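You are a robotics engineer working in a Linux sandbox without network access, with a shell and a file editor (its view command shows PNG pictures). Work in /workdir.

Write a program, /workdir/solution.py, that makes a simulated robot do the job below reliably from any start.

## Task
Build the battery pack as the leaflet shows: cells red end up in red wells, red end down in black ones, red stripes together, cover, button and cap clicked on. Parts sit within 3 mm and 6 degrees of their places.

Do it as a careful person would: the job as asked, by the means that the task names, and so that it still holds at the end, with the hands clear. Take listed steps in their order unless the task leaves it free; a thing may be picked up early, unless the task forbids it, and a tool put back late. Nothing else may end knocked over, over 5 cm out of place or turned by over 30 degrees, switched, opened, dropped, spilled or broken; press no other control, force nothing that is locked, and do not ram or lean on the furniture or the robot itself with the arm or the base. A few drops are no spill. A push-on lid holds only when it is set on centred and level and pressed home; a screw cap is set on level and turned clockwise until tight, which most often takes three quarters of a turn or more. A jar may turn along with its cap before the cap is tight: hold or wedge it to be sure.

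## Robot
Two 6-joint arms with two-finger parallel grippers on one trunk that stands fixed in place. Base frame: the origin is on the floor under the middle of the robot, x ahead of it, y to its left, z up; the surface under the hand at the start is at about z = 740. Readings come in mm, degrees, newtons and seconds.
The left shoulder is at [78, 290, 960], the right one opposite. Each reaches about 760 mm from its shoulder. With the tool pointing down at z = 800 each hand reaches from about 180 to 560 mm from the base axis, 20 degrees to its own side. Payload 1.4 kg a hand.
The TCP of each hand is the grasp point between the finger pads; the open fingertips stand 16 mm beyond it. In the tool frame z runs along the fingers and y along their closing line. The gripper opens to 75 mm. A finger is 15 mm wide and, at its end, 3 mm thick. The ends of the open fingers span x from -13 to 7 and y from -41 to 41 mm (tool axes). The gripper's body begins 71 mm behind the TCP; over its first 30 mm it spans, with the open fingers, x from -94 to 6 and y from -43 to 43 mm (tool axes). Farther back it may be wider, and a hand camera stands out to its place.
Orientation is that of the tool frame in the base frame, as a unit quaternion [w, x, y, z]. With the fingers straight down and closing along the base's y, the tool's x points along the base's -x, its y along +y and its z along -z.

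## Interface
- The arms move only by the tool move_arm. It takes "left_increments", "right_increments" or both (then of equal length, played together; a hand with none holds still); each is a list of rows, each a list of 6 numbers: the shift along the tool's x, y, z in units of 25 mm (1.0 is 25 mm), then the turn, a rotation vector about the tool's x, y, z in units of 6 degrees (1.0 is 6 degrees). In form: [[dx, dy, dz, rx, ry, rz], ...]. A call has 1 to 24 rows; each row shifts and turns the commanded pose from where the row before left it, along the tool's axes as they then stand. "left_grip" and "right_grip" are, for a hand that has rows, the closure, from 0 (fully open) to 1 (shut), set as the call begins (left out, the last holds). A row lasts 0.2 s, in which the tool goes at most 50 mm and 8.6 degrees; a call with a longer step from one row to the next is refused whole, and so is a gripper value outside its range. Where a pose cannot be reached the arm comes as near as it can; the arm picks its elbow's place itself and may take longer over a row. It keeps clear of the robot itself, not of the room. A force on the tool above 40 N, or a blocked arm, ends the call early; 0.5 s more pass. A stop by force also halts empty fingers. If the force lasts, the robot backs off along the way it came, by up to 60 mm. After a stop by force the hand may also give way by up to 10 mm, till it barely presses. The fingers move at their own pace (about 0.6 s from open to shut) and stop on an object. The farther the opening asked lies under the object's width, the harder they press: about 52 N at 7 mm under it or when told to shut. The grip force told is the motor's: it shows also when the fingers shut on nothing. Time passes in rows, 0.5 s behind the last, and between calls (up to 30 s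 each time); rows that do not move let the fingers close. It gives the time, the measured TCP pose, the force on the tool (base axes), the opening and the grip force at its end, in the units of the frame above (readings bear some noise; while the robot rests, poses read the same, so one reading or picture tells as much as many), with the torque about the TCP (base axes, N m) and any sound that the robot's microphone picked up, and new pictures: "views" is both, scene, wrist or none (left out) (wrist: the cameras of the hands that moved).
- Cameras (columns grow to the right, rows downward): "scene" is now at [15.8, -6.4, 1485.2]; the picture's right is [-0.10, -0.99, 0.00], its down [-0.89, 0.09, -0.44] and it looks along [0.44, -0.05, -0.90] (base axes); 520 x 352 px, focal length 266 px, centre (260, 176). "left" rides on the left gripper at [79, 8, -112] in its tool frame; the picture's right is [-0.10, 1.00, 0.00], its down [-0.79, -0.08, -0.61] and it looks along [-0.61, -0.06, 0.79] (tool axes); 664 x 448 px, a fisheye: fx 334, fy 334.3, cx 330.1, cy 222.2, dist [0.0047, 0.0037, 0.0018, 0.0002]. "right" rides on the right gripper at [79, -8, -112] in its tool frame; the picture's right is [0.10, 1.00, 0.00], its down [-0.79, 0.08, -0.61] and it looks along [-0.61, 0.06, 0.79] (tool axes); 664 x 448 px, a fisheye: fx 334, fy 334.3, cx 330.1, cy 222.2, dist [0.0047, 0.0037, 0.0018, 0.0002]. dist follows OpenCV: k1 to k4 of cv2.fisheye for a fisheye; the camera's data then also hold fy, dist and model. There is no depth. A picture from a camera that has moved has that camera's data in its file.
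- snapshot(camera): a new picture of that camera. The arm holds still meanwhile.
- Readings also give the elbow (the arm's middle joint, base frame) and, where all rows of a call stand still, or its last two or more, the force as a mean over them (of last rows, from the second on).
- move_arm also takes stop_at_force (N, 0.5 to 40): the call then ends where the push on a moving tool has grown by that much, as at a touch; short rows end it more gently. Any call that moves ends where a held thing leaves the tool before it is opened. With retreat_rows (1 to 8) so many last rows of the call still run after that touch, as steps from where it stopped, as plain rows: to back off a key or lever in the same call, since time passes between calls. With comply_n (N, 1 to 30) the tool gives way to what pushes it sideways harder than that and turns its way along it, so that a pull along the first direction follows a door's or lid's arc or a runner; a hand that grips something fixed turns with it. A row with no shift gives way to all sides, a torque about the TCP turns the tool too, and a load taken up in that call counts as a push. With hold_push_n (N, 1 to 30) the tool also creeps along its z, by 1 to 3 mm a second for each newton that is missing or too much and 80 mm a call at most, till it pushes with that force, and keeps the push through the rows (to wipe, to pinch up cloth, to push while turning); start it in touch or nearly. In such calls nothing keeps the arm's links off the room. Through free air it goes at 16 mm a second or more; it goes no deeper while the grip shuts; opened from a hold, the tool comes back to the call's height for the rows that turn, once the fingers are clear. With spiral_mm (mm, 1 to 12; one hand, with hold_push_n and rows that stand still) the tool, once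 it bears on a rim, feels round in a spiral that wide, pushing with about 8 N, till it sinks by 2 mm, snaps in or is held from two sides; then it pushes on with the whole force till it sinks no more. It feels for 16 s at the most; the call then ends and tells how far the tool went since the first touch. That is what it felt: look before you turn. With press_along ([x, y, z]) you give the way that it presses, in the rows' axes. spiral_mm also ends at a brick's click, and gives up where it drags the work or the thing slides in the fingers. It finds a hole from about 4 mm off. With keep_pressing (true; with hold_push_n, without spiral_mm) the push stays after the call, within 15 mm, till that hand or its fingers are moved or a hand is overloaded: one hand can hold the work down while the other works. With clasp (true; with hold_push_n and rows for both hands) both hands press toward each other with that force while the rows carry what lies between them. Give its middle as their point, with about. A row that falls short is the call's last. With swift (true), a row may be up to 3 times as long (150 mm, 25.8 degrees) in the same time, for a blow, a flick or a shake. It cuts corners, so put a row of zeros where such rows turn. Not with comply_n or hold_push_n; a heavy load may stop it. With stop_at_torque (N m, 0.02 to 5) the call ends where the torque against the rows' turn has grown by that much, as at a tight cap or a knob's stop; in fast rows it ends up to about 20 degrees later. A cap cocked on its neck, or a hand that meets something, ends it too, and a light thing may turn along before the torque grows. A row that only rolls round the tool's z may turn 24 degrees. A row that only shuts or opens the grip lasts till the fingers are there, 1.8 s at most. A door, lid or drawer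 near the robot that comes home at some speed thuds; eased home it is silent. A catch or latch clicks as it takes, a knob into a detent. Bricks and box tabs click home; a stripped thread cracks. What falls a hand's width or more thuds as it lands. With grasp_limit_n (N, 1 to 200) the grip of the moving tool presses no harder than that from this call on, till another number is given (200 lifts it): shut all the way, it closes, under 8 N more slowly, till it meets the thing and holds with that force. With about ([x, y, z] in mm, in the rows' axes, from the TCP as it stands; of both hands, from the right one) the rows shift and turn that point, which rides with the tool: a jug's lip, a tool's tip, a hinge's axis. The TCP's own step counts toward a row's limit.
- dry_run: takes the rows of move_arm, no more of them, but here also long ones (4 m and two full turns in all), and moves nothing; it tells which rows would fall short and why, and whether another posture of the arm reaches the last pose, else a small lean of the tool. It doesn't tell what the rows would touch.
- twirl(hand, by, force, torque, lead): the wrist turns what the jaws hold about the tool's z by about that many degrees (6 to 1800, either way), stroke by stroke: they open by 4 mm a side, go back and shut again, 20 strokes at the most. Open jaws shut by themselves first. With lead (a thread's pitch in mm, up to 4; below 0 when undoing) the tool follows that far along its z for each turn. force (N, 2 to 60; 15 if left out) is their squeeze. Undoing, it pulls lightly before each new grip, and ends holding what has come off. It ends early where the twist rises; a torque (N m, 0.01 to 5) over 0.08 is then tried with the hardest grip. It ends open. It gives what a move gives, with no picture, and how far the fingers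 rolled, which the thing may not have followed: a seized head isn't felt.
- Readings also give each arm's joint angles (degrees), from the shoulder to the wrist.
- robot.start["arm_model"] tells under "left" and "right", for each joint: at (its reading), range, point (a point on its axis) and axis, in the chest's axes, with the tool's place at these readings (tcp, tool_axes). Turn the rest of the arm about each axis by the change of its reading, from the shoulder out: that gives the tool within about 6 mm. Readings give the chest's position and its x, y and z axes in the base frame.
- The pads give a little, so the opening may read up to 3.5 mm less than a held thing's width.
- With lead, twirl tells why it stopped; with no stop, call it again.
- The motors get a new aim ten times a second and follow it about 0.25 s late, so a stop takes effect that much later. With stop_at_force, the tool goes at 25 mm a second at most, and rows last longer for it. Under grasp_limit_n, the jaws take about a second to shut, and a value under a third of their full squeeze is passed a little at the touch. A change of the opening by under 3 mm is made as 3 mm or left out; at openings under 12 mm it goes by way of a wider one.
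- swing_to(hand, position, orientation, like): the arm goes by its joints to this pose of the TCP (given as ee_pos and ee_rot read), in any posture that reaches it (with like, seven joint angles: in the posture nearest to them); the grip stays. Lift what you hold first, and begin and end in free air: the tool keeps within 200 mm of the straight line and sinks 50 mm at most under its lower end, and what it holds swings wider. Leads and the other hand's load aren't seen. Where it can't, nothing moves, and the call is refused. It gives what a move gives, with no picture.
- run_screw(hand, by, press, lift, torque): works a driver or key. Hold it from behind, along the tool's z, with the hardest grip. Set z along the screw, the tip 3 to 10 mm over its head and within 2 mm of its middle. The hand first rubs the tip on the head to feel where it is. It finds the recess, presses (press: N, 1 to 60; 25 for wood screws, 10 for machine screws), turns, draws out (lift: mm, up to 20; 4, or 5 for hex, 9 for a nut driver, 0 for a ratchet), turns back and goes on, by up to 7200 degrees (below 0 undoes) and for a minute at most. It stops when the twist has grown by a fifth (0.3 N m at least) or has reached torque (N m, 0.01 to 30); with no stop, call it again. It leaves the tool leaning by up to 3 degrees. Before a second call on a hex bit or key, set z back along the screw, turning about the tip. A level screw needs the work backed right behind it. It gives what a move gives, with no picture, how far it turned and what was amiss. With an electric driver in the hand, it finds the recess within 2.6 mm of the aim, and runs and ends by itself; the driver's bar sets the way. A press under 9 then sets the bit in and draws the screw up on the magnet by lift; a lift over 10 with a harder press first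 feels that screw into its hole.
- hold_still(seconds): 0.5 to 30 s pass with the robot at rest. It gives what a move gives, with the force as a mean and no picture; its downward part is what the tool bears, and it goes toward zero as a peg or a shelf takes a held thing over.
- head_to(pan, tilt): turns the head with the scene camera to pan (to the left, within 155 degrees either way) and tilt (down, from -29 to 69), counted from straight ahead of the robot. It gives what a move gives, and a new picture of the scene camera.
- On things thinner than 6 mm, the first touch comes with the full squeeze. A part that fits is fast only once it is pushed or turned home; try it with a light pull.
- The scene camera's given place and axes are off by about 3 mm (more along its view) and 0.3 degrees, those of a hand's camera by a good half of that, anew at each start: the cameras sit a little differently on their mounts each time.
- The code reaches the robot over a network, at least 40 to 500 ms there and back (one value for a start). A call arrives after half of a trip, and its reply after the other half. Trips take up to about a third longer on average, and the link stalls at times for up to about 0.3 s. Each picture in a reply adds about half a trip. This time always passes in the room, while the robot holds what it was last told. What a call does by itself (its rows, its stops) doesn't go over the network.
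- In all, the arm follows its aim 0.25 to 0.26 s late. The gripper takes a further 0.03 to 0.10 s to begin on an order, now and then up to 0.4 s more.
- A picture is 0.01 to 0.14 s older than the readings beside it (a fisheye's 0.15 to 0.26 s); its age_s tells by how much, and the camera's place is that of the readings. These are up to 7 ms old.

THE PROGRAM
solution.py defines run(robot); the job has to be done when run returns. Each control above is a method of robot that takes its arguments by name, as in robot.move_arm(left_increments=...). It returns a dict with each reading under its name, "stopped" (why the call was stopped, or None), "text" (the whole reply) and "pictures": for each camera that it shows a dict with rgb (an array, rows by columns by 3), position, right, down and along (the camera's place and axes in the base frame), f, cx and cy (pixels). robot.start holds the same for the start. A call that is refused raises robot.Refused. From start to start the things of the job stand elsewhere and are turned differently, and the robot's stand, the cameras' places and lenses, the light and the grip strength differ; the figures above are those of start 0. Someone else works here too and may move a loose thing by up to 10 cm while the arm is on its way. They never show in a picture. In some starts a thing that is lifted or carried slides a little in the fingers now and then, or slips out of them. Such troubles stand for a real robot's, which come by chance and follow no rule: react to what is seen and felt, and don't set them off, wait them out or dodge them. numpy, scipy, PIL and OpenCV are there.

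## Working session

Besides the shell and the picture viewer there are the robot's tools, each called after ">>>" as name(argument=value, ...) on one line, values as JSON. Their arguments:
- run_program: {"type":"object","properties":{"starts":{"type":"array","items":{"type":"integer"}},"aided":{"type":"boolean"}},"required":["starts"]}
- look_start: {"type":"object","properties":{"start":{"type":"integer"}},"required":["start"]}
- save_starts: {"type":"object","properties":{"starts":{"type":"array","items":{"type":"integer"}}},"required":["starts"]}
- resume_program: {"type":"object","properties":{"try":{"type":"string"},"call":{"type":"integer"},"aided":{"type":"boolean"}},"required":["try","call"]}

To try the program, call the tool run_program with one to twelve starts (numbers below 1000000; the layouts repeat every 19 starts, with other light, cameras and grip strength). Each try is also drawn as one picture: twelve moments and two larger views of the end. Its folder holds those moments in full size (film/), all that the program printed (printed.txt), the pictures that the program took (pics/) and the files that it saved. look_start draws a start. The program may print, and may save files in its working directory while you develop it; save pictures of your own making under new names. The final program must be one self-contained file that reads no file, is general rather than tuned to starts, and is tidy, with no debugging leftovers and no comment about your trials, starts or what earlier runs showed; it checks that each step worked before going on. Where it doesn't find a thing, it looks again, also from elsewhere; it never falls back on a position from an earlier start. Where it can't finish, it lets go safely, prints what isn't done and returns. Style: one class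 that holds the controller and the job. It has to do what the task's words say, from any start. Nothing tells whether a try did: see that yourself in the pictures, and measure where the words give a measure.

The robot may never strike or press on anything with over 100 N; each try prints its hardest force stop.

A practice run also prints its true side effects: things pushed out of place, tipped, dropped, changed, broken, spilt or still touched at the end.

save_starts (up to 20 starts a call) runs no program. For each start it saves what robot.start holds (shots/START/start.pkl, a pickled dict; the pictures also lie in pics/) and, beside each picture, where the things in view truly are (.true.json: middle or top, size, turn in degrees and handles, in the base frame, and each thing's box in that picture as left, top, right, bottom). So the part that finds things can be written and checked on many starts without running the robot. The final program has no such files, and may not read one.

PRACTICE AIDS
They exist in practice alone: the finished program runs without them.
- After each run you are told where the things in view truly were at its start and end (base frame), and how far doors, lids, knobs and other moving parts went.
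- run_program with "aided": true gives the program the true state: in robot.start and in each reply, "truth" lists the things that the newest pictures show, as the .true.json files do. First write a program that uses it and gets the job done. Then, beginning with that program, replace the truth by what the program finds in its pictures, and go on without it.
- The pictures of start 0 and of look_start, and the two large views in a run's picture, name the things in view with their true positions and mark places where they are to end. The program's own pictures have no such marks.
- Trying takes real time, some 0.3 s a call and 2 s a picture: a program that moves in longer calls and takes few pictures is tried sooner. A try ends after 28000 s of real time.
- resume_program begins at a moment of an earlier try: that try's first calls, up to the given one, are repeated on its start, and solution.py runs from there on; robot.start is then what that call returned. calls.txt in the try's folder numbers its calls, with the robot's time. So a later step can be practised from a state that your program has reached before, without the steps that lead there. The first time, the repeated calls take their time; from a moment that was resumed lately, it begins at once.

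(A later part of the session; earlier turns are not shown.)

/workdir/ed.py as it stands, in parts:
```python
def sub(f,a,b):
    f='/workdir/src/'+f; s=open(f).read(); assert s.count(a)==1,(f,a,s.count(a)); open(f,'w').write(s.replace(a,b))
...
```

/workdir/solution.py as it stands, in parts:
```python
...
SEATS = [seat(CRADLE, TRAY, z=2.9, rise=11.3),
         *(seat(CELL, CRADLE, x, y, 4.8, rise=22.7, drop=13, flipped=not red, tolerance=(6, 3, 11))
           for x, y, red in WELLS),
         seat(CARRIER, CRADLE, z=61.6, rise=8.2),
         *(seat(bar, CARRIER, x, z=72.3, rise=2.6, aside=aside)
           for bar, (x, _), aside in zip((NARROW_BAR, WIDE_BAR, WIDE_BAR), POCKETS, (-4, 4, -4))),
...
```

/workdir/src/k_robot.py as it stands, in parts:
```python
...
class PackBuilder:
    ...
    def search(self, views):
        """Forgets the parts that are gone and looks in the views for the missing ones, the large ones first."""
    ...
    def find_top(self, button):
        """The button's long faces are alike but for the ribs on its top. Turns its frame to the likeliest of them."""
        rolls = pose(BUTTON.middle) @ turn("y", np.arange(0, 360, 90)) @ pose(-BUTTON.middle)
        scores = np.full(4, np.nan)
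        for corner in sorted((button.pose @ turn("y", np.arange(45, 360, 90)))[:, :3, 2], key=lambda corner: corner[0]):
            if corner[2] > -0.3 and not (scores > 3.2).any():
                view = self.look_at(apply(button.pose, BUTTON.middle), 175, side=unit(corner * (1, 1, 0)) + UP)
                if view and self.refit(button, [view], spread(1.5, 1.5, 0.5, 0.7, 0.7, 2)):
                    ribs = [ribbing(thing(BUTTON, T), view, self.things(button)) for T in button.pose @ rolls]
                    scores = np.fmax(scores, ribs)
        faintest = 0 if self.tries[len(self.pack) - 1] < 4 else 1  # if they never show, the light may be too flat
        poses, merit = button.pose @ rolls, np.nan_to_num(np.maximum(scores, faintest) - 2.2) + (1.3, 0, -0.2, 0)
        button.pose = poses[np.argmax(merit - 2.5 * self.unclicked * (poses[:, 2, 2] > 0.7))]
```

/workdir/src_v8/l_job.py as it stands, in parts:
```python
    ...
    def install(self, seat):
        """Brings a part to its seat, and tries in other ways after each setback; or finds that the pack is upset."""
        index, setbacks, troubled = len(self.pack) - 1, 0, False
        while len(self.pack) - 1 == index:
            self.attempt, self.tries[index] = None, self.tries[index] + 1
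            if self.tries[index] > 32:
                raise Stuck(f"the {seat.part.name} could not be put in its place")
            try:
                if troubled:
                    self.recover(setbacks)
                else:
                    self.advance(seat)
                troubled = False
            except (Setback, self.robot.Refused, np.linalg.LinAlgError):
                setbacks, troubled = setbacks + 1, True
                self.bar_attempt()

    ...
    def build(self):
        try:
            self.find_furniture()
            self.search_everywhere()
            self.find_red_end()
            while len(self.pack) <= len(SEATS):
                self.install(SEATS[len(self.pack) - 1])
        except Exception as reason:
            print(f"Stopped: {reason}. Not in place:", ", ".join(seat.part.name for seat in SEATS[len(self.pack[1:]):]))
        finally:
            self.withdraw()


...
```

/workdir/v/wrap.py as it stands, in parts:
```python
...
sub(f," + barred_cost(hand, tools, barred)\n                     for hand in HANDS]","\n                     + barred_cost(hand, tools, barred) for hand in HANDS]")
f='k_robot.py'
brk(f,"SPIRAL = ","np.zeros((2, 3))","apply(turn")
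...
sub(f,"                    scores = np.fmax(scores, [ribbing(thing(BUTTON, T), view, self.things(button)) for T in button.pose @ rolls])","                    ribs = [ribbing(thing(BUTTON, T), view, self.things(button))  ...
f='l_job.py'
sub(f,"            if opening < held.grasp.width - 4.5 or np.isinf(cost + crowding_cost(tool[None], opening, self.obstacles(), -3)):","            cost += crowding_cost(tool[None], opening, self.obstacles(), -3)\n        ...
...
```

```bash
cd /workdir && cat src/f_find.py
```

```text
# ---------------------------------------------------------------- finding things

def find_bench(view, board_z):
    """The bench's frame, which lies in the nest, from a picture of the head camera."""
    pixel = 4.0
    xs, ys = np.arange(-50, 950, pixel), np.arange(-850, 850, pixel)
    plane = np.stack([*np.meshgrid(xs, ys, indexing="ij"), np.full((len(xs), len(ys)), board_z)], -1)

    def detail(image):
        image = np.log(image.astype(np.float32) + 20)
        return np.tanh(4 * (cv2.GaussianBlur(image, (0, 0), 1) - cv2.GaussianBlur(image, (0, 0), 6)))

    seen = detail(sample(smoothed(view, 0.6), project(view, plane)))
    around = np.stack([*np.meshgrid(np.arange(-260, 261, pixel), np.arange(-460, 461, pixel), indexing="ij")], -1)
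    rays = unit(np.c_[around.reshape(-1, 2), np.full(around[..., 0].size, -3000.0)])
    fits = []
    for yaw in range(-105, -74, 5):
        things = [thing(shape, turn("z", yaw)) for shape in (GROUND, BENCH, TRAY)]
        drawn = detail(cast(things, 3000 * UP, rays).colour.reshape(*around.shape[:2], 3))
        _, score, _, (column, row) = cv2.minMaxLoc(cv2.matchTemplate(seen, drawn, cv2.TM_CCOEFF_NORMED))
        fits.append((score, shift(xs[row] + 260, ys[column] + 460, board_z) @ turn("z", yaw)))
    T = max(fits, key=lambda fit: fit[0])[1]
    return fit_things([thing(BENCH, T), thing(TRAY, T)], [view], [thing(GROUND, T)],
                      spread(8, 8, 3, 0.01, 0.01, 2), True)


def find_leaflet(view, bench):
    """The leaflet stands on the table behind the board."""
    fits = [fit_things([thing(LEAFLET, bench @ shift(x, 185, -BOARD_HEIGHT + 4) @ turn("z", 90))], [view],
                       [thing(GROUND, bench)], spread(20, 25, 1, 0.5, 0.5, 5), True) for x in range(-120, 121, 60)]
    return max(fits, key=lambda fit: fit.support)


def find_camera(view, marks, others, cov):
    """A camera's pose from things whose poses are known; while in much doubt, the search starts from many guesses."""
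    doubt = np.sqrt(np.trace(cov[3:, 3:]))
    if doubt < 1.5:
        fit = fit_camera(view, marks, others, cov, doubt > 0.6)
        if fit.support > 0.68:
            return fit
        wider = fit_camera(view, marks, others, cov + spread(2, 2, 2, 0.5, 0.5, 0.5), True, (8, 5, 3))
        return wider if wider.support > fit.support + 0.05 else fit
    guess, fits = view.pose, []
    for twist in np.random.default_rng(0).multivariate_normal(np.zeros(6), cov, 40) * (np.arange(40) > 0)[:, None]:
        fits.append(fit_camera(from_elsewhere(view, moved(guess, twist)), marks, others, cov, True, (8, 5, 3)))
        if len(fits) > 2 and max(fit.support for fit in fits) > 0.75:
            break
    return max(fits, key=lambda fit: fit.support)


def balance(view, things):
    """Sets a view's gain so that the board, or else the table, shows its usual colour."""
    height, width = view.rgb.shape[:2]
    pixels = np.stack(np.meshgrid(np.arange(8, width, 16), np.arange(8, height, 16)), -1).reshape(-1, 2)
    pixels = pixels[in_picture(view, pixels)]
    hit = cast([*things, *view.blockers], view.pose[:3, 3], rays_through(view, pixels))
    for colour in (BOARD, TABLE):
        on_it = pixels[(abs(hit.colour - colour) < 1).all(1) & (hit.depth < 900)]
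        if len(on_it) > 25:
            seen = np.percentile(view.rgb[on_it[:, 1], on_it[:, 0]], 60, axis=0)
            view.gain = (np.array(colour) / np.maximum(seen, 10)).astype(np.float32)
            return


# ---------------------------------------------------------------- finding loose parts

UNLIKE = 5.0  # the most that a pixel can differ from a tone
TABLE_TOP = np.stack(np.meshgrid(np.arange(-530, 641, 5), np.arange(-230, 251, 5)), -1)  # in the bench's frame


def tone(rgb):
    """A colour as two hues and a brightness, each in units of its usual scatter."""
    r, g, b = np.moveaxis(np.log(np.asarray(rgb, np.float32) + 12), -1, 0)
    return np.stack([(r - g) / 0.1, (g - b) / 0.15, g / 0.45], -1)


def mismatch(seen, expected, shiny=False):
    """How unlike two tones are, with allowance for glare."""
    change, to_white = seen - expected, tone((255, 255, 250)) - expected
    most = np.where(shiny, np.float32(1), np.float32(0.3))
    glare = np.clip((change * to_white).sum(-1) / (to_white ** 2).sum(-1), 0, most)
    return np.minimum(0.5 * ((change - glare[..., None] * to_white) ** 2).sum(-1) + 2.5 * glare, UNLIKE)


def presence(part, view, others, rival=()):
    """The share of a part's pixels that look more like it than a rival or what is behind; nan if too few can tell."""
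    corners = project(view, np.vstack([apply(t.pose, t.model.corners) for t in (part, *rival)]))
    ticks = np.linspace(corners.min(0), corners.max(0), 45 if rival else 30).T
    pixels = np.stack(np.meshgrid(*ticks), -1).reshape(-1, 2)
    pixels = pixels[in_picture(view, pixels)]
    rays, rest = rays_through(view, pixels), [*others, *view.blockers]
    there, gone = (cast([*some, *rest], view.pose[:3, 3], rays, len(rival)) for some in ([part], rival))
    seen = tone(smoothed(view, 0.6)[tuple(pixels.round().astype(int).T[::-1])])
    unlike_it, unlike_behind = (mismatch(seen, tone(hit.colour), hit.shiny) for hit in (there, gone))
    may_glare = there.shiny & (unlike_behind <= unlike_it) & (unlike_it < 3.5)
    telling = (mismatch(tone(there.colour), tone(gone.colour)) > 1.2) & ~may_glare
    return np.mean((unlike_it < unlike_behind)[telling]) if telling.sum() > 60 else np.nan


def mean_presence(part, views, others):
    """The mean over the views that can tell; nan if none can."""
    return np.mean([share for share in (presence(part, view, others) for view in views) if share >= 0] or np.nan)


def level_at(bench, points):
    """The height of the board or the table under points."""
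    on_board = (abs(apply(inv(bench), points)[..., :2] - BOARD_MIDDLE) < np.divide(BOARD_SIZE, 2)).all(-1)
    return bench[2, 3] - BOARD_HEIGHT * ~on_board


def settled(poses, size, bench):
    """Level boxes of this size, let down onto the board, the table, or the board's edge."""
    local = apply(inv(bench), poses[:, :3, 3])[:, :2] - BOARD_MIDDLE
    beyond = (local - local.clip(-np.divide(BOARD_SIZE, 2), np.divide(BOARD_SIZE, 2))) @ bench[:3, :2].T
    half = abs(np.einsum("ni,nij->nj", unit(beyond), poses[:, :3, :3])) @ size / 2
    slope = np.where(length(beyond) < half, np.minimum(BOARD_HEIGHT / (length(beyond) + half + 1e-6), 0.6), 0)
    drop = level_at(bench, poses[:, :3, 3]) + half * slope + size[2] / 2 - poses[:, 2, 3]
    return moved(poses, np.c_[drop[:, None] * UP, np.cross(UP, unit(beyond)) * np.degrees(np.arcsin(slope))[:, None]])


def unexplained(view, known):
    """A half-size picture: its tones, how ill the known things explain them, and how far off those things are."""
    seen = tone(smoothed(view, 0.8)[::2, ::2])
    pixels = np.stack(np.meshgrid(np.arange(0, view.rgb.shape[1], 4), np.arange(0, view.rgb.shape[0], 4)), -1)
    things = [*known, *view.blockers]
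    hit = cast(things, view.pose[:3, 3], rays_through(view, pixels.reshape(-1, 2)))
    motley = np.array([t.model in (LEAFLET, SURROUNDINGS, STAND, TRUNK, PALM) for t in things] + [True])[hit.thing]
    maps = np.c_[tone(hit.colour), hit.shiny, motley, hit.depth.clip(0, 3000)].reshape(*pixels.shape[:2], 6)
    maps = np.pad(maps.repeat(2, 0).repeat(2, 1), ((2, 2), (2, 2), (0, 0)), "edge").astype(np.float32)
    height, width = seen.shape[:2]
    near = [maps[i:i + height, j:j + width] for i, j in ((2, 2), (1, 1), (1, 4), (4, 1), (4, 4))]
    misfit = np.min([np.minimum(mismatch(seen, m[..., :3], m[..., 3] > 0), UNLIKE - 4.2 * m[..., 4]) for m in near], 0)
    misfit = np.minimum(misfit, mismatch(seen, tone(TEAL)) + 1)
    inside = in_picture(view, np.indices((height, width)).transpose(1, 2, 0)[..., ::-1] * 2)
    depth = np.where(inside, near[0][..., 5], 0)
    return Record(view=view, image=np.dstack([seen, misfit]).astype(np.float32), depth=depth.astype(np.float32))


def read_off(evidence, points):
    """The tone and the misfit at points, given in two axes, and whether each point is in sight."""
    pixels = project(evidence.view, points) / 2
    values = sample(evidence.image, pixels)
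    in_sight = length(points - evidence.view.pose[:3, 3]) < sample(evidence.depth, pixels) + 7
    return values[..., :3], values[..., 3], in_sight


def skin(shape, rest):
    """Points all over a part that rests this way round, with their outward directions and tones."""
    low, high = apply(rest, shape.corners).min(0), apply(rest, shape.corners).max(0)
    rest, size = pose(-(low + high) / 2) @ rest, high - low
    filled = Record(**{**vars(shape), "solids": [Record(**{**vars(s), "holes": ()}) for s in shape.solids]})
    step, columns = np.sqrt((size[0] * size[1] + 2 * size[2] * size[:2].sum()) / 150), []
    for normal in np.vstack([np.eye(3), -np.eye(3)[:2]]):
        counts = np.where(normal == 0, np.ceil(size / step), 1).astype(int)
        grid = (np.indices(counts).reshape(3, -1).T + 0.5) / counts * size - size / 2
        rays = unit(grid - 3000 * normal)
        outer, inner = (cast([thing(m, rest)], 3000 * normal, rays) for m in (filled, shape))
        k = np.flatnonzero(inner.thing == 0)
        area = np.prod((size / counts)[normal == 0])
        columns.append((3000 * normal + rays[k] * outer.depth[k, None], np.tile(area * normal, (len(k), 1)),
                        tone(inner.colour[k]), inner.shiny[k]))
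    points, normals, tones, shiny = (np.concatenate(c) for c in zip(*columns))
    alike, share, main = mismatch(tones[:, None], tones) < 0.7, length(normals) * (0.4 + (normals[:, 2] > 0)), []
    share /= share.sum()
    while (alike @ share).max() > 0.15:
        main.append((alike @ share).argmax())
        share[alike[main[-1]]] = 0
    return Record(rest=rest, size=size, points=points, normals=normals, tones=tones, shiny=shiny, main=main)


def colour_gain(surface, poses, evidences):
    """By how much a part at each of the poses would explain the pictures better, and the area of it in sight."""
    points, gain, area = apply(poses, surface.points), 0, 0
    for evidence in evidences:
        seen, misfit, in_sight = read_off(evidence, points)
        toward = unit(apply(inv(poses), evidence.view.pose[:3, 3]))
        weight = np.maximum(toward @ surface.normals.T, 0) * in_sight / len(evidences)
        gain += (weight * np.clip(misfit - mismatch(seen, surface.tones, surface.shiny), -3, 3)).sum(1)
        area += weight.sum(1)
    return gain, area


def likely_spots(surfaces, evidences, bench, count, lifts):
    """Where on the table top, or at these heights over it, the pictures show a part's colours."""
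    floor = apply(bench, np.dstack([TABLE_TOP, np.zeros(TABLE_TOP.shape[:2])]))
    floor[..., 2] = level_at(bench, floor)
    floors = floor + np.multiply.outer(lifts, UP)[:, None, None]
    scores = np.zeros(floors.shape[:3])
    for floor, score in zip(floors, scores):
        for surface in surfaces[::2]:
            points, total, weight = floor + UP * (surface.size[2] / 2 + surface.points[:, 2].mean()), 0, 0.3
            for evidence in evidences:
                seen, misfit, in_sight = read_off(evidence, points)
                share = in_sight * (300 / length(points - evidence.view.pose[:3, 3])).clip(0, 1) ** 4
                fit = np.min([mismatch(seen, surface.tones[k], surface.shiny[k]) for k in surface.main], 0)
                total, weight = total + share * np.clip(misfit - fit, -2, 3), weight + share
            score[:] = np.maximum(score, cv2.GaussianBlur(total / weight, (0, 0), surface.size[:2].min() / 20))
    spots = []
    while len(spots) < count and scores.max() > 0.25:
        spots.append(floors[np.unravel_index(scores.argmax(), scores.shape)])
        scores[length(floors - spots[-1]) < max(17, 0.55 * surfaces[0].size[:2].max())] = 0
    return spots


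def colour_guess(shape, surface, spot, evidences, bench, aloft):
    """The pose near a spot at which a part's colours best explain the pictures. Unless aloft, it starts out at rest."""
    rng, reach, count = np.random.default_rng(0), 0.2 * surface.size[:2].max(), 400 if aloft else 120
    best = pose(spot + UP * surface.size[2] / 2) @ turn("z", np.arange(0, 360, 15))
    first_rounds = zip((1, 0.7, 0.5, 0.3), aloft * np.array([3.5, 3, 2.2, 1.5]))
    for shrink, free in (*first_rounds, (0.3, 1), (0.2, 0.7), (0.13, 0.45), (0.08, 0.3), (0.05, 0.2)):
        sigmas = [reach * shrink, reach * shrink, 4 * free, 9 * free, 9 * free, 20 * shrink]
        twists = rng.standard_normal((count, 6)) * sigmas
        poses = moved(best[np.arange(count) % len(best)], twists)
        poses[::4] = poses[::4] @ turn("z", 90 * rng.integers(1, 4, count // 4))
        if not free:
            poses = settled(pose(poses[:, :3, 3]) @ turn("z", heading(poses[:, :3, 0])), surface.size, bench)
        poses = np.vstack([poses, best[:3]]) if shrink < 1 else poses
        gain, area = colour_gain(surface, poses, evidences)
        order = np.argsort(-gain * (0.97 + 0.03 * (poses[:, 2, 2] > 0.9999)))[:int(3 + 12 * shrink)]
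        best = poses[order]
    return thing(shape, best[0] @ surface.rest, gain=gain[order[0]], area=area[order[0]],
                 views=[e.view for e in evidences])


def nearest_evidence(evidences, point, count=5):
    """The pictures that show a point from nearest by."""
    around = point + np.array([[(0, 0, 0), (15, 0, 0), (-15, 0, 0), (0, 15, 0), (0, -15, 0)]])
    showing = [e for e in evidences if read_off(e, around)[2].mean() > 0.5]
    return sorted(showing, key=lambda e: length(e.view.pose[:3, 3] - point))[:count]


def overlap(a, b):
    """Whether two things would have to share room."""
    return any(distance_to(apply(s.pose, 0.7 * s.model.points[::3] + 0.3 * s.model.middle), [t], 5).min() < -1
               or length(apply(s.pose, s.model.middle) - apply(t.pose, t.model.middle)) < 12
               for s, t in ((a, b), (b, a)))


def resting_pose(shape, T, views, known, bench):
    """A loose part's pose by its edges. It lies level on the board or the table unless they clearly say otherwise."""
    free = fit_things([thing(shape, T)], views, known, spread(3, 3, 3, 5, 5, 5), True, (4, 3))
    middle, axes = apply(free.pose, shape.middle), np.vstack([free.pose[:3, :3].T, -free.pose[:3, :3].T])
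    top = axes[axes[:, 2].argmax()]
    tilt = angle_between(top, UP)
    T = moved(free.pose @ pose(shape.middle), np.r_[0, 0, 0, unit(np.cross(top, UP)) * tilt]) @ pose(-shape.middle)
    T[2, 3] += level_at(bench, middle) - apply(T, shape.corners)[:, 2].min()
    level = fit_things([thing(shape, T)], views, known, spread(2, 2, 0.4, 0.1, 0.1, 4), True, (4, 3))
    return level if level.support > free.support - 0.04 * (tilt < 8) else free


def is_sound(part, views, things):
    """Whether a part's colours show, and it rests on the other things without sinking into them."""
    inner = 0.8 * part.model.points + 0.2 * part.model.middle
    gap, inner_gap = (distance_to(apply(part.pose, points), things, 10, False) for points in (part.model.points, inner))
    return gap.min() < 5 and np.mean(inner_gap < -1.5) < 0.08 and not mean_presence(part, views, things) < 0.6


def find_parts(wanted, views, known, bench, thorough=False):
    """Looks for parts all over the table top; if thorough, in odd poses and on top of other things, too.

    wanted lists one model for each part.
    """
    evidences, guesses, found = [unexplained(view, known) for view in views], [], []

    def refine(guess):
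        fit = max((resting_pose(guess.model, guess.pose @ T, guess.views[:4], known + found, bench)
                   for T in guess.model.lookalikes), key=lambda fit: fit.support)
        usual = any(fit.pose[2, :3] @ rest[2, :3] > 0.95 for rest in guess.model.rests)
        guess.pose, guess.gain = fit.pose, guess.gain * fit.support ** 3 * (1.3 if usual else 1)
        clear = fit.support > (0.56 if thorough else 0.62) and fit.count > 40
        return clear and is_sound(guess, guess.views[:3], [*known, *found, thing(FIXTURES, bench)])

    def apart(guess):
        return not any(overlap(guess, t) for t in found)

    for shape in {id(shape): shape for shape in wanted}.values():
        count = sum(w is shape for w in wanted)
        surfaces = [skin(shape, rest) for rest in shape.rests + shape.odd_rests * thorough]
        for aloft in (False, True)[:1 + thorough]:
            lifts = np.arange(10, 115, 17) if aloft else np.zeros(1)
            spots = likely_spots(surfaces, evidences, bench, count + 4, lifts)
            sights = [(spot, nearest_evidence(evidences, spot + UP * shape.high[2] * 0.7)) for spot in spots]
            for surface in surfaces:
                some = [colour_guess(shape, surface, spot, near, bench, aloft) for spot, near in sights if near]
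                some = sorted((guess for guess in some if guess.gain > 0.4 * guess.area), key=lambda guess: -guess.gain)
                guesses += filter(refine, some[:count + 2]) if thorough else some
    for guess in sorted(guesses, key=lambda guess: -guess.gain):
        missing = sum(w is guess.model for w in wanted) - sum(t.model is guess.model for t in found)
        if missing and apart(guess) and refine(guess) and apart(guess):
            found.append(thing(guess.model, guess.pose))
    return found


def redness(tray, views, others):
    """How red the pictures are where the tray's stripes should show, the more slanting ones counting more."""
    spots, total, weight = apply(tray.pose, [stripe.middle + UP for stripe in TRAY.solids[1:]]), 0, 0.1
    for view in views:
        sights, pixels = spots - view.pose[:3, 3], project(view, spots)
        depth = cast([tray, *others, *view.blockers], view.pose[:3, 3], unit(sights)).depth
        share = (unit(sights) @ tray.pose[:3, 1]) ** 2 * (depth > length(sights) - 1) * in_picture(view, pixels)
        total, weight = total + share @ tone(sample(smoothed(view, 0.6), pixels[None]))[0, :, 0], weight + share.sum()
    return total / weight


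def ribbing(button, view, others):
    """How strongly ribs show on the button's top, in percent of its brightness; nan unless seen across them."""
    face, across = button.pose @ shift(z=BUTTON.high[2]), np.arange(-7, 7.1, 0.25)
    points, eye = apply(face, np.stack(np.meshgrid(across, np.arange(-8.0, 9), 0), -1)[:, :, 0]), view.pose[:3, 3]
    hidden = cast([button, *others, *view.blockers], eye, unit(points[::4].reshape(-1, 3) - eye)).thing != 0
    hidden = np.pad(hidden.reshape(-1, len(across)).any(0), 5, constant_values=True)
    clear = np.convolve(hidden, np.ones(11), "valid") == 0
    pixels, toward = project(view, points), unit(apply(inv(face), eye))
    if toward[2] < 0.35 or abs(toward[0]) < 0.55 or clear.sum() < 26 or not in_picture(view, pixels).all():
        return np.nan
    profile = np.log(sample(view.rgb[..., :2].sum(-1, np.float32), pixels) + 20).mean(0)
    phase = 2 * np.pi * across / RIB_PITCH
    terms = np.c_[np.sin(phase), np.cos(phase), np.vander(across, clear.sum() // 11)]
    return 100 * length(np.linalg.lstsq(terms[clear], profile[clear], rcond=None)[0][:2])
```

```bash
cd /workdir && python - <<'EOF'
from ed import *
sub('k_robot.py','''        """The button's long faces are alike but for the ribs on its top. Turns its frame to the likeliest of them."""
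''','''        """The button's long faces are alike but for the ribs on its top. Turns its frame to the likeliest of them.

        Ribs may not show in flat light, so after a few tries a face that looks plain counts for less.
        """
''')
sub('k_robot.py','''        faintest = 0 if self.tries[len(self.pack) - 1] < 4 else 1  # if they never show, the light may be too flat
''','''        faintest = 0 if self.tries[len(self.pack) - 1] < 4 else 1
''')
sub('l_job.py','''            except (Setback, self.robot.Refused, np.linalg.LinAlgError):
                setbacks, troubled = setbacks + 1, True
''','''            except (Setback, self.robot.Refused, np.linalg.LinAlgError) as reason:
                print(f"Trying again: {reason}.")
                setbacks, troubled = setbacks + 1, True
''')
sub('l_job.py','''                self.install(SEATS[len(self.pack) - 1])
''','''                self.install(SEATS[len(self.pack) - 1])
            print("The pack is built.")
''')
EOF
awk 'length>120' src/*.py; ./build.sh; rm -rf src_v9; cp -r src src_v9
python - <<'EOF'
import ast,re,collections
s=open('/workdir/solution.py').read(); t=ast.parse(s)
names=collections.Counter(re.findall(r'[A-Za-z_][A-Za-z_0-9]*',s))
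defs=[n.name for n in ast.walk(t) if isinstance(n,(ast.FunctionDef,ast.ClassDef))]+[x.id for n in t.body if isinstance(n,ast.Assign) for y in n.targets for x in ast.walk(y) if isinstance(x,ast.Name)]
print('unused',[d for d in defs if names[d]<2])
for f in ast.walk(t):
    if isinstance(f,ast.FunctionDef):
        st={x.id for x in ast.walk(f) if isinstance(x,ast.Name) and isinstance(x.ctx,ast.Store)}|{a.arg for a in f.args.args}
        ld={x.id for x in ast.walk(f) if isinstance(x,ast.Name) and isinstance(x.ctx,ast.Load)}
        if st-ld-{'_','self'}: print(f.name,st-ld-{'_','self'})
print([l for l in s.split('\n') if re.search(r'open\(|truth|pickle|print\(|TODO|debug',l)])
EOF
md5sum solution.py
```

```text
2152 solution.py
unused []
['                print(f"Trying again: {reason}.")', '            print("The pack is built.")', '            print(f"Stopped: {reason}. Not in place:", ", ".join(seat.part.name for seat in SEATS[len(self.pack[1:]):]))']
1a35d539b4246f36cacbccbae5bce981  solution.py
```

>>> run_program(starts=[152,153,154,157,158,160,162,163,166,167,169,170])

```text
start 152: the program ran to its end; ended at 812 s after 279 calls; force stops 0; side effects: none; picture: runs/037_start152/film.png
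truly, at the start (base frame, mm): cell cradle middle [415.0, 82.0, 764.0], turned -69.0 degrees; lithium cell middle [243.0, 83.0, 784.0], turned -112.0 degrees; lithium cell middle [338.0, 84.0, 784.0], turned -90.0 degrees; lithium cell middle [284.0, 134.0, 784.0], turned -90.0 degrees; lithium cell middle [338.0, 134.0, 784.0], turned -90.0 degrees; lithium cell middle [284.0, 184.0, 784.0], turned -90.0 degrees; lithium cell middle [338.0, 184.0, 784.0], turned -90.0 degrees; lithium cell middle [284.0, 234.0, 784.0], turned -90.0 degrees; lithium cell middle [392.0, 232.0, 784.0], turned 177.0 degrees; lithium cell middle [279.0, 322.0, 784.0], turned -103.0 degrees; lithium cell middle [338.0, 284.0, 784.0], turned -90.0 degrees; contact carrier middle [368.0, -423.0, 767.0], turned 94.0 degrees; narrow bus bar middle [454.0, -124.0, 759.0], turned -172.0 degrees; wide bus bar middle [529.0, -396.0, 747.0], turned -144.0 degrees; wide bus bar middle [359.0, -297.0, 759.0], turned -54.0 degrees; circuit board middle [271.0, -221.0, 770.0], turned -90.0 degrees
truly, at the end (base frame, mm): cell cradle middle [386.0, -55.0, 767.0], turned -90.0 degrees; lithium cell middle [397.0, -98.0, 789.0], turned -143.0 degrees; lithium cell middle [397.0, -77.0, 789.0], turned -52.0 degrees; lithium cell middle [397.0, -34.0, 789.0], turned -66.0 degrees; lithium cell middle [375.0, -98.0, 789.0], turned -128.0 degrees; lithium cell middle [375.0, -55.0, 789.0], turned -105.0 degrees; lithium cell middle [397.0, -12.0, 789.0], turned -155.0 degrees; lithium cell middle [375.0, -34.0, 789.0], turned -101.0 degrees; lithium cell middle [397.0, -56.0, 789.0], turned 100.0 degrees; lithium cell middle [376.0, -12.0, 789.0], turned -139.0 degrees; lithium cell middle [375.0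, -77.0, 789.0], turned -124.0 degrees; contact carrier middle [386.0, -56.0, 828.0], turned -90.0 degrees; narrow bus bar middle [386.0, -12.0, 831.0], turned -90.0 degrees; wide bus bar middle [386.0, -87.0, 831.0], turned 90.0 degrees; circuit board middle [386.0, -55.0, 847.0], turned -90.0 degrees; pack cover middle [386.0, -56.0, 811.0], turned -90.0 degrees
Trying again: the cradle slipped out.
The pack is built.

start 153: the program ran to its end; ended at 979 s after 287 calls; force stops 0; side effects: none; picture: runs/037_start153/film.png
truly, at the start (base frame, mm): cell cradle middle [189.0, 378.0, 759.0], turned 90.0 degrees; lithium cell middle [188.0, 138.0, 772.0], turned -107.0 degrees; lithium cell middle [338.0, 184.0, 784.0], turned -90.0 degrees; lithium cell middle [284.0, 234.0, 784.0], turned -90.0 degrees; lithium cell middle [338.0, 234.0, 784.0], turned -90.0 degrees; lithium cell middle [284.0, 284.0, 784.0], turned -90.0 degrees; lithium cell middle [418.0, 289.0, 784.0], turned 145.0 degrees; lithium cell middle [284.0, 334.0, 784.0], turned -90.0 degrees; lithium cell middle [338.0, 334.0, 784.0], turned -90.0 degrees; lithium cell middle [284.0, 429.0, 784.0], turned -139.0 degrees; lithium cell middle [338.0, 384.0, 784.0], turned -90.0 degrees; contact carrier middle [466.0, -209.0, 767.0], turned 18.0 degrees; narrow bus bar middle [344.0, -338.0, 759.0], turned -168.0 degrees; wide bus bar middle [331.0, -273.0, 759.0], turned -1.0 degrees; wide bus bar middle [338.0, -185.0, 759.0], turned 31.0 degrees; circuit board middle [271.0, -121.0, 770.0], turned -90.0 degrees
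truly, at the end (base frame, mm): cell cradle middle [387.0, 44.0, 767.0], turned -90.0 degrees; lithium cell middle [376.0, 87.0, 789.0], turned 134.0 degrees; lithium cell middle [397.0, 87.0, 789.0], turned -170.0 degrees; contact carrier middle [387.0, 44.0, 828.0], turned -91.0 degrees; narrow bus bar middle [388.0, 86.0, 831.0], turned -91.0 degrees; circuit board middle [387.0, 44.0, 847.0], turned -91.0 degrees; pack cover middle [386.0, 44.0, 811.0], turned -91.0 degrees; latch button middle [385.0, 2.0, 857.0], turned 89.0 degrees; terminal cap middle [387.0, 55.0, 855.0], turned 89.0 degrees; teal t-shirt middle [513.0, -502.0, 784.0], its own corners (two of the hem, then the upper outer ends) [[521.0, -596.0, 743.0], [494.0, -492.0, 742.0], [642.0, -583.0, 752.0], [454.0, -571.0, 741.0]], the middle of its top edge [545.0, -392.0, 744.0], 12% lying open; battery parts board middle [356.0, 44.0, 755.0], turned -90.0 degrees
Trying again: the contact carrier is not where it was.
The pack is built.

start 154: the program ran to its end; ended at 956 s after 345 calls; force stops 0; side effects: none; picture: runs/037_start154/film.png
truly, at the start (base frame, mm): cell cradle middle [562.0, 344.0, 764.0], turned 127.0 degrees; lithium cell middle [434.0, 234.0, 784.0], turned -90.0 degrees; lithium cell middle [488.0, 234.0, 784.0], turned -90.0 degrees; lithium cell middle [434.0, 284.0, 784.0], turned -90.0 degrees; lithium cell middle [488.0, 284.0, 784.0], turned -90.0 degrees; lithium cell middle [434.0, 334.0, 784.0], turned -90.0 degrees; lithium cell middle [488.0, 334.0, 784.0], turned -90.0 degrees; lithium cell middle [434.0, 384.0, 784.0], turned -90.0 degrees; lithium cell middle [488.0, 384.0, 784.0], turned -90.0 degrees; lithium cell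 middle [366.0, 507.0, 772.0], turned 150.0 degrees; lithium cell middle [488.0, 434.0, 784.0], turned -90.0 degrees; contact carrier middle [620.0, 21.0, 767.0], turned 78.0 degrees; narrow bus bar middle [544.0, -134.0, 759.0], turned 138.0 degrees; wide bus bar middle [598.0, -77.0, 759.0], turned 65.0 degrees; wide bus bar middle [476.0, -171.0, 759.0], turned -113.0 degrees; circuit board middle [421.0, -71.0, 770.0], turned -90.0 degrees
truly, at the end (base frame, mm): circuit board middle [536.0, 95.0, 847.0], turned -89.0 degrees; pack cover middle [536.0, 94.0, 811.0], turned -89.0 degrees; latch button middle [536.0, 52.0, 857.0], turned 92.0 degrees; terminal cap middle [536.0, 105.0, 855.0], turned -89.0 degrees
Trying again: the wide bus bar does not sit in its place.
Trying again: the wide bus bar is not where it was.
The pack is built.

start 157: the program ran to its end; ended at 1071 s after 349 calls; force stops 0; side effects: none; picture: runs/037_start157/film.png
truly, at the start (base frame, mm): cell cradle middle [552.0, 181.0, 764.0], turned 119.0 degrees; lithium cell middle [384.0, 184.0, 784.0], turned -90.0 degrees; lithium cell middle [438.0, 184.0, 784.0], turned -90.0 degrees; lithium cell middle [384.0, 234.0, 784.0], turned -90.0 degrees; lithium cell middle [470.0, 231.0, 784.0], turned -98.0 degrees; lithium cell middle [335.0, 274.0, 784.0], turned 59.0 degrees; lithium cell middle [438.0, 284.0, 784.0], turned -90.0 degrees; lithium cell middle [384.0, 334.0, 784.0], turned -90.0 degrees; lithium cell middle [438.0, 334.0, 784.0], turned -90.0 degrees; lithium cell middle [360.0, 432.0, 784.0], turned 14.0 degrees; lithium cell middle [438.0, 384.0, 784.0], turned -90.0 degrees; contact carrier middle [486.0, -125.0, 767.0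], turned 23.0 degrees; narrow bus bar middle [337.0, -352.0, 759.0], turned -115.0 degrees; wide bus bar middle [333.0, -236.0, 759.0], turned -88.0 degrees; wide bus bar middle [331.0, -294.0, 759.0], turned -52.0 degrees; circuit board middle [371.0, -121.0, 770.0], turned -90.0 degrees
truly, at the end (base frame, mm): circuit board middle [487.0, 45.0, 847.0], turned -90.0 degrees; pack cover middle [487.0, 45.0, 811.0], turned -90.0 degrees; latch button middle [486.0, 3.0, 857.0], turned 90.0 degrees; terminal cap middle [487.0, 56.0, 855.0], turned 0.0 degrees
Trying again: the cradle is not where it was.
Trying again: the cover slipped out.
Trying again: the button did not click.
The pack is built.

start 158: the program ran to its end; ended at 863 s after 300 calls; force stops 0; side effects: none; picture: runs/037_start158/film.png
truly, at the start (base frame, mm): cell cradle middle [508.0, 279.0, 764.0], turned -80.0 degrees; lithium cell middle [289.0, 197.0, 772.0], turned 110.0 degrees; lithium cell middle [438.0, 234.0, 784.0], turned -90.0 degrees; lithium cell middle [384.0, 284.0, 784.0], turned -90.0 degrees; lithium cell middle [438.0, 284.0, 784.0], turned -90.0 degrees; lithium cell middle [314.0, 316.0, 784.0], turned -94.0 degrees; lithium cell middle [438.0, 334.0, 784.0], turned -90.0 degrees; lithium cell middle [384.0, 384.0, 784.0], turned -90.0 degrees; lithium cell middle [489.0, 387.0, 784.0], turned -7.0 degrees; lithium cell middle [353.0, 506.0, 772.0], turned 48.0 degrees; lithium cell middle [438.0, 434.0, 784.0], turned -90.0 degrees; contact carrier middle [563.0, -95.0, 767.0], turned -169.0 degrees; narrow bus bar middle [493.0, -8.0, 759.0], turned 125.0 degrees; wide bus bar middle [483.0, -313.0, 756.0], turned -175.0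 degrees; wide bus bar middle [467.0, -208.0, 759.0], turned -90.0 degrees; circuit board middle [371.0, -71.0, 770.0], turned -90.0 degrees
truly, at the end (base frame, mm): pack cover middle [486.0, 95.0, 811.0], turned -89.0 degrees; latch button middle [486.0, 53.0, 857.0], turned 91.0 degrees; terminal cap middle [486.0, 106.0, 855.0], turned 0.0 degrees; battery parts board middle [456.0, 94.0, 755.0], turned -90.0 degrees
Trying again: the cradle is not where it was.
The pack is built.

start 160: the program ran to its end; ended at 930 s after 313 calls; force stops 0; side effects: none; picture: runs/037_start160/film.png
truly, at the start (base frame, mm): cell cradle middle [444.0, 280.0, 764.0], turned -60.0 degrees; lithium cell middle [284.0, 184.0, 784.0], turned -90.0 degrees; lithium cell middle [338.0, 184.0, 784.0], turned -90.0 degrees; lithium cell middle [284.0, 234.0, 784.0], turned -90.0 degrees; lithium cell middle [338.0, 234.0, 784.0], turned -90.0 degrees; lithium cell middle [284.0, 284.0, 784.0], turned -90.0 degrees; lithium cell middle [338.0, 284.0, 784.0], turned -90.0 degrees; lithium cell middle [284.0, 334.0, 784.0], turned -90.0 degrees; lithium cell middle [338.0, 334.0, 784.0], turned -90.0 degrees; lithium cell middle [287.0, 483.0, 772.0], turned -123.0 degrees; lithium cell middle [338.0, 384.0, 784.0], turned -90.0 degrees; contact carrier middle [271.0, -389.0, 761.0], turned -9.0 degrees; narrow bus bar middle [438.0, -140.0, 759.0], turned -150.0 degrees; wide bus bar middle [347.0, -258.0, 759.0], turned 102.0 degrees; wide bus bar middle [256.0, -275.0, 759.0], turned -149.0 degrees; circuit board middle [271.0, -121.0, 770.0], turned -90.0 degrees
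truly, at the end (base frame, mm): cell cradle middle [386.0, 44.0, 767.0], turned -90.0 degrees; lithium cell middle [375.0, 87.0, 789.0], turned -105.0 degrees; lithium cell middle [375.0, 22.0, 789.0], turned -115.0 degrees; lithium cell middle [397.0, 1.0, 789.0], turned -124.0 degrees; lithium cell middle [375.0, 44.0, 789.0], turned -128.0 degrees; lithium cell middle [375.0, 1.0, 789.0], turned -105.0 degrees; lithium cell middle [375.0, 66.0, 789.0], turned -166.0 degrees; contact carrier middle [386.0, 43.0, 828.0], turned -90.0 degrees; narrow bus bar middle [386.0, 85.0, 831.0], turned -90.0 degrees; wide bus bar middle [385.0, 55.0, 831.0], turned -90.0 degrees; wide bus bar middle [385.0, 11.0, 831.0], turned -90.0 degrees; circuit board middle [386.0, 43.0, 847.0], turned -90.0 degrees; pack cover middle [386.0, 44.0, 811.0], turned -90.0 degrees; latch button middle [386.0, 2.0, 857.0], turned 90.0 degrees; terminal cap middle [386.0, 55.0, 855.0], turned 0.0 degrees; teal t-shirt middle [513.0, -502.0, 784.0], its own corners (two of the hem, then the upper outer ends) [[521.0, -596.0, 743.0], [494.0, -492.0, 742.0], [642.0, -583.0, 752.0], [454.0, -571.0, 741.0]], the middle of its top edge [545.0, -392.0, 744.0], 12% lying open
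Trying again: the cell slipped out.
Trying again: the cell slipped out.
Trying again: no wide bus bar can be taken.
The pack is built.

start 162: the program ran to its end; ended at 864 s after 301 calls; force stops 0; side effects: none; picture: runs/037_start162/film.png
truly, at the start (base frame, mm): cell cradle middle [450.0, 338.0, 764.0], turned -15.0 degrees; lithium cell middle [246.0, 221.0, 784.0], turned 151.0 degrees; lithium cell middle [338.0, 234.0, 784.0], turned -90.0 degrees; lithium cell middle [284.0, 284.0, 784.0], turned -90.0 degrees; lithium cell middle [338.0, 284.0, 784.0], turned -90.0 degrees; lithium cell middle [284.0, 334.0, 784.0], turned -90.0 degrees; lithium cell middle [338.0, 334.0, 784.0], turned -90.0 degrees; lithium cell middle [284.0, 384.0, 784.0], turned -90.0 degrees; lithium cell middle [338.0, 384.0, 784.0], turned -90.0 degrees; lithium cell middle [250.0, 466.0, 784.0], turned -95.0 degrees; lithium cell middle [338.0, 434.0, 784.0], turned -90.0 degrees; contact carrier middle [530.0, -202.0, 761.0], turned -102.0 degrees; narrow bus bar middle [362.0, -245.0, 759.0], turned -89.0 degrees; wide bus bar middle [300.0, -242.0, 759.0], turned 95.0 degrees; wide bus bar middle [509.0, -34.0, 755.0], turned -177.0 degrees; circuit board middle [271.0, -71.0, 770.0], turned -90.0 degrees
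truly, at the end (base frame, mm): circuit board middle [386.0, 94.0, 847.0], turned -90.0 degrees; pack cover middle [386.0, 94.0, 811.0], turned -90.0 degrees; latch button middle [386.0, 52.0, 857.0], turned -90.0 degrees; terminal cap middle [386.0, 105.0, 855.0], turned 180.0 degrees; battery parts board middle [356.0, 94.0, 755.0], turned -90.0 degrees; teal t-shirt middle [514.0, -452.0, 784.0], its own corners (two of the hem, then the upper outer ends) [[522.0, -546.0, 743.0], [495.0, -441.0, 742.0], [642.0, -533.0, 752.0], [454.0, -521.0, 741.0]], the middle of its top edge [545.0, -342.0, 744.0], 12% lying open; pack bottom shell middle [386.0, 94.0, 759.0], turned -90.0 degrees
The pack is built.

start 163: the program ran to its end; ended at 986 s after 314 calls; force stops 0; side effects: none; picture: runs/037_start163/film.png
truly, at the start (base frame, mm): cell cradle middle [508.0, 112.0, 764.0], turned -89.0 degrees; lithium cell middle [257.0, 44.0, 749.0], turned 87.0 degrees; lithium cell middle [438.0, 84.0, 784.0], turned -90.0 degrees; lithium cell middle [384.0, 134.0, 784.0], turned -90.0 degrees; lithium cell middle [438.0, 134.0, 784.0], turned -90.0 degrees; lithium cell middle [384.0, 184.0, 784.0], turned -90.0 degrees; lithium cell middle [438.0, 184.0, 784.0], turned -90.0 degrees; lithium cell middle [384.0, 234.0, 784.0], turned -90.0 degrees; lithium cell middle [496.0, 248.0, 784.0], turned -132.0 degrees; lithium cell middle [412.0, 329.0, 784.0], turned 100.0 degrees; lithium cell middle [438.0, 284.0, 784.0], turned -90.0 degrees; contact carrier middle [580.0, -155.0, 767.0], turned -113.0 degrees; narrow bus bar middle [441.0, -250.0, 759.0], turned 15.0 degrees; wide bus bar middle [357.0, -459.0, 758.0], turned 147.0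 degrees; wide bus bar middle [475.0, -157.0, 759.0], turned 78.0 degrees; circuit board middle [371.0, -221.0, 770.0], turned -90.0 degrees
truly, at the end (base frame, mm): cell cradle middle [486.0, -56.0, 767.0], turned -90.0 degrees; lithium cell middle [476.0, -13.0, 789.0], turned 52.0 degrees; lithium cell middle [497.0, -35.0, 789.0], turned -56.0 degrees; lithium cell middle [497.0, -78.0, 789.0], turned -71.0 degrees; lithium cell middle [497.0, -99.0, 789.0], turned -112.0 degrees; lithium cell middle [497.0, -13.0, 789.0], turned -78.0 degrees; lithium cell middle [475.0, -99.0, 789.0], turned -111.0 degrees; lithium cell middle [475.0, -78.0, 789.0], turned -128.0 degrees; lithium cell middle [475.0, -56.0, 789.0], turned -168.0 degrees; lithium cell middle [497.0, -56.0, 789.0], turned 20.0 degrees; lithium cell middle [475.0, -35.0, 789.0], turned -146.0 degrees; contact carrier middle [486.0, -56.0, 828.0], turned -90.0 degrees; wide bus bar middle [487.0, -46.0, 831.0], turned -90.0 degrees; circuit board middle [486.0, -57.0, 847.0], turned -91.0 degrees; pack cover middle [486.0, -56.0, 811.0], turned -91.0 degrees; latch button middle [486.0, -98.0, 857.0], turned 89.0 degrees
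Trying again: the cell is not where it was.
The pack is built.

start 166: the program ran to its end; ended at 874 s after 306 calls; force stops 0; side effects: none; picture: runs/037_start166/film.png
truly, at the start (base frame, mm): cell cradle middle [629.0, 252.0, 764.0], turned -104.0 degrees; lithium cell middle [334.0, 237.0, 772.0], turned -11.0 degrees; lithium cell middle [488.0, 284.0, 784.0], turned -90.0 degrees; lithium cell middle [434.0, 334.0, 784.0], turned -90.0 degrees; lithium cell middle [488.0, 334.0, 784.0], turned -90.0 degrees; lithium cell middle [434.0, 384.0, 784.0], turned -90.0 degrees; lithium cell middle [537.0, 392.0, 784.0], turned 167.0 degrees; lithium cell middle [434.0, 434.0, 784.0], turned -90.0 degrees; lithium cell middle [488.0, 434.0, 784.0], turned -90.0 degrees; lithium cell middle [376.0, 478.0, 784.0], turned 24.0 degrees; lithium cell middle [488.0, 484.0, 784.0], turned -90.0 degrees; contact carrier middle [601.0, -21.0, 767.0], turned -90.0 degrees; narrow bus bar middle [504.0, -26.0, 759.0], turned -19.0 degrees; wide bus bar middle [531.0, -210.0, 759.0], turned -16.0 degrees; wide bus bar middle [490.0, -84.0, 759.0], turned 153.0 degrees; circuit board middle [421.0, -21.0, 770.0], turned -90.0 degrees
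truly, at the end (base frame, mm): pack cover middle [536.0, 144.0, 811.0], turned -90.0 degrees; latch button middle [536.0, 102.0, 857.0], turned 90.0 degrees; terminal cap middle [536.0, 155.0, 855.0], turned 179.0 degrees; battery parts board middle [506.0, 144.0, 755.0], turned -90.0 degrees
The pack is built.

start 167: the program ran to its end; ended at 835 s after 283 calls; force stops 0; side effects: none; picture: runs/037_start167/film.png
truly, at the start (base frame, mm): cell cradle middle [480.0, 259.0, 764.0], turned 168.0 degrees; lithium cell middle [296.0, 238.0, 784.0], turned 125.0 degrees; lithium cell middle [388.0, 234.0, 784.0], turned -90.0 degrees; lithium cell middle [334.0, 284.0, 784.0], turned -90.0 degrees; lithium cell middle [388.0, 284.0, 784.0], turned -90.0 degrees; lithium cell middle [334.0, 334.0, 784.0], turned -90.0 degrees; lithium cell middle [438.0, 343.0, 784.0], turned 89.0 degrees; lithium cell middle [334.0, 384.0, 784.0], turned -90.0 degrees; lithium cell middle [511.0, 375.0, 784.0], turned -163.0 degrees; lithium cell middle [285.0, 512.0, 772.0], turned -122.0 degrees; lithium cell middle [388.0, 434.0, 784.0], turned -90.0 degrees; contact carrier middle [467.0, -19.0, 767.0], turned 171.0 degrees; narrow bus bar middle [422.0, -228.0, 759.0], turned 49.0 degrees; wide bus bar middle [522.0, -141.0, 759.0], turned 100.0 degrees; wide bus bar middle [421.0, -283.0, 759.0], turned 104.0 degrees; circuit board middle [321.0, -71.0, 770.0], turned -90.0 degrees
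truly, at the end (base frame, mm): circuit board middle [437.0, 96.0, 847.0], turned -90.0 degrees; pack cover middle [436.0, 94.0, 811.0], turned -90.0 degrees; latch button middle [436.0, 52.0, 857.0], turned -90.0 degrees; terminal cap middle [436.0, 105.0, 855.0], turned 90.0 degrees; battery parts board middle [406.0, 94.0, 755.0], turned -90.0 degrees; teal t-shirt middle [563.0, -452.0, 784.0], its own corners (two of the hem, then the upper outer ends) [[571.0, -546.0, 743.0], [544.0, -442.0, 742.0], [692.0, -533.0, 752.0], [504.0, -521.0, 741.0]], the middle of its top edge [595.0, -342.0, 744.0], 12% lying open; pack bottom shell middle [436.0, 94.0, 759.0], turned -90.0 degrees
The pack is built.

start 169: the program ran to its end; ended at 896 s after 291 calls; force stops 0; side effects: none; picture: runs/037_start169/film.png
truly, at the start (base frame, mm): cell cradle middle [490.0, 204.0, 764.0], turned -93.0 degrees; lithium cell middle [334.0, 84.0, 784.0], turned -90.0 degrees; lithium cell middle [388.0, 84.0, 784.0], turned -90.0 degrees; lithium cell middle [334.0, 134.0, 784.0], turned -90.0 degrees; lithium cell middle [388.0, 134.0, 784.0], turned -90.0 degrees; lithium cell middle [301.0, 171.0, 784.0], turned -83.0 degrees; lithium cell middle [388.0, 184.0, 784.0], turned -90.0 degrees; lithium cell middle [334.0, 234.0, 784.0], turned -90.0 degrees; lithium cell middle [388.0, 234.0, 784.0], turned -90.0 degrees; lithium cell middle [296.0, 288.0, 784.0], turned -78.0 degrees; lithium cell middle [388.0, 284.0, 784.0], turned -90.0 degrees; contact carrier middle [539.0, -136.0, 767.0], turned -75.0 degrees; narrow bus bar middle [478.0, -255.0, 759.0], turned -155.0 degrees; wide bus bar middle [474.0, -313.0, 759.0], turned 29.0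 degrees; wide bus bar middle [356.0, -359.0, 759.0], turned -131.0 degrees; circuit board middle [321.0, -221.0, 770.0], turned -90.0 degrees
truly, at the end (base frame, mm): cell cradle middle [437.0, -56.0, 767.0], turned -90.0 degrees; lithium cell middle [447.0, -77.0, 789.0], turned -54.0 degrees; lithium cell middle [448.0, -34.0, 789.0], turned -55.0 degrees; lithium cell middle [448.0, -13.0, 789.0], turned -162.0 degrees; lithium cell middle [426.0, -99.0, 789.0], turned -122.0 degrees; lithium cell middle [448.0, -56.0, 789.0], turned -167.0 degrees; lithium cell middle [426.0, -34.0, 789.0], turned -124.0 degrees; lithium cell middle [426.0, -56.0, 789.0], turned -122.0 degrees; lithium cell middle [426.0, -13.0, 789.0], turned -107.0 degrees; lithium cell middle [426.0, -77.0, 789.0], turned -132.0 degrees; contact carrier middle [436.0, -56.0, 828.0], turned -91.0 degrees; narrow bus bar middle [436.0, -13.0, 831.0], turned -90.0 degrees; wide bus bar middle [437.0, -44.0, 831.0], turned 89.0 degrees; wide bus bar middle [436.0, -88.0, 831.0], turned -90.0 degrees; circuit board middle [436.0, -56.0, 847.0], turned -91.0 degrees; pack cover middle [436.0, -56.0, 811.0], turned -91.0 degrees
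Trying again: the wide bus bar is not where it was.
The pack is built.

start 170: the program ran to its end; ended at 959 s after 319 calls; force stops 0; side effects: none; picture: runs/037_start170/film.png
truly, at the start (base frame, mm): cell cradle middle [517.0, 361.0, 764.0], turned 8.0 degrees; lithium cell middle [334.0, 284.0, 784.0], turned -90.0 degrees; lithium cell middle [388.0, 284.0, 784.0], turned -90.0 degrees; lithium cell middle [334.0, 334.0, 784.0], turned -90.0 degrees; lithium cell middle [388.0, 334.0, 784.0], turned -90.0 degrees; lithium cell middle [267.0, 362.0, 784.0], turned -125.0 degrees; lithium cell middle [388.0, 384.0, 784.0], turned -90.0 degrees; lithium cell middle [334.0, 434.0, 784.0], turned -90.0 degrees; lithium cell middle [388.0, 434.0, 784.0], turned -90.0 degrees; lithium cell middle [320.0, 598.0, 749.0], turned 0.0 degrees; lithium cell middle [388.0, 484.0, 784.0], turned -90.0 degrees; contact carrier middle [472.0, -21.0, 767.0], turned -54.0 degrees; narrow bus bar middle [378.0, -74.0, 759.0], turned 170.0 degrees; wide bus bar middle [406.0, -157.0, 759.0], turned -40.0 degrees; wide bus bar middle [355.0, -284.0, 747.0], turned -97.0 degrees; circuit board middle [321.0, -21.0, 770.0], turned -90.0 degrees
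truly, at the end (base frame, mm): pack cover middle [436.0, 144.0, 811.0], turned -90.0 degrees; latch button middle [437.0, 102.0, 857.0], turned 90.0 degrees; terminal cap middle [436.0, 155.0, 855.0], turned -90.0 degrees; battery parts board middle [406.0, 144.0, 755.0], turned -90.0 degrees; pack bottom shell middle [436.0, 144.0, 759.0], turned -90.0 degrees; teal t-shirt middle [564.0, -402.0, 784.0], its own corners (two of the hem, then the upper outer ends) [[572.0, -496.0, 743.0], [545.0, -391.0, 742.0], [692.0, -482.0, 752.0], [504.0, -471.0, 741.0]], the middle of its top edge [595.0, -292.0, 744.0], 12% lying open
Trying again: the cell slipped out.
The pack is built.
```

```bash
cd /workdir; md5sum solution.py; ls runs/037_start152 runs/037_start152/pics | head -20; cat runs/037_start157/calls.txt | grep -vE "s (move_arm|swing_to|snapshot|head_to)$" | head; python m.py v/a.png 4 0.75 $(for s in 152 153 154 157 158 160 162 163 166 167 169 170; do ls runs/037_start$s/film/11_*.png | head -1; done); cat m.py
```

```text
1a35d539b4246f36cacbccbae5bce981  solution.py
runs/037_start152:
calls.txt
film
film.png
pics
printed.txt
solution.py

runs/037_start152/pics:
000_left.json
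000_left.png
000_right.json
000_right.png
000_scene.json
000_scene.png
004_scene.json
004_scene.png
005_left.json
005_left.png
007_left.json
import sys,cv2,numpy as np
# usage: m.py out cols scale files...
out,cols,sc=sys.argv[1],int(sys.argv[2]),float(sys.argv[3])
ims=[]
for f in sys.argv[4:]:
    i=cv2.imread(f)
    if 'left' in f or 'right' in f: i=i[::-1,::-1]
    i=cv2.resize(i,(int(664*sc),int(448*sc)),interpolation=cv2.INTER_CUBIC if sc>1 else cv2.INTER_AREA)
    cv2.putText(i,f.split('/')[-1],(5,15),0,.5,(0,255,255)); ims.append(i)
while len(ims)%cols: ims.append(ims[0]*0)
cv2.imwrite(out,np.vstack([np.hstack(ims[i:i+cols]) for i in range(0,len(ims),cols)]))
```

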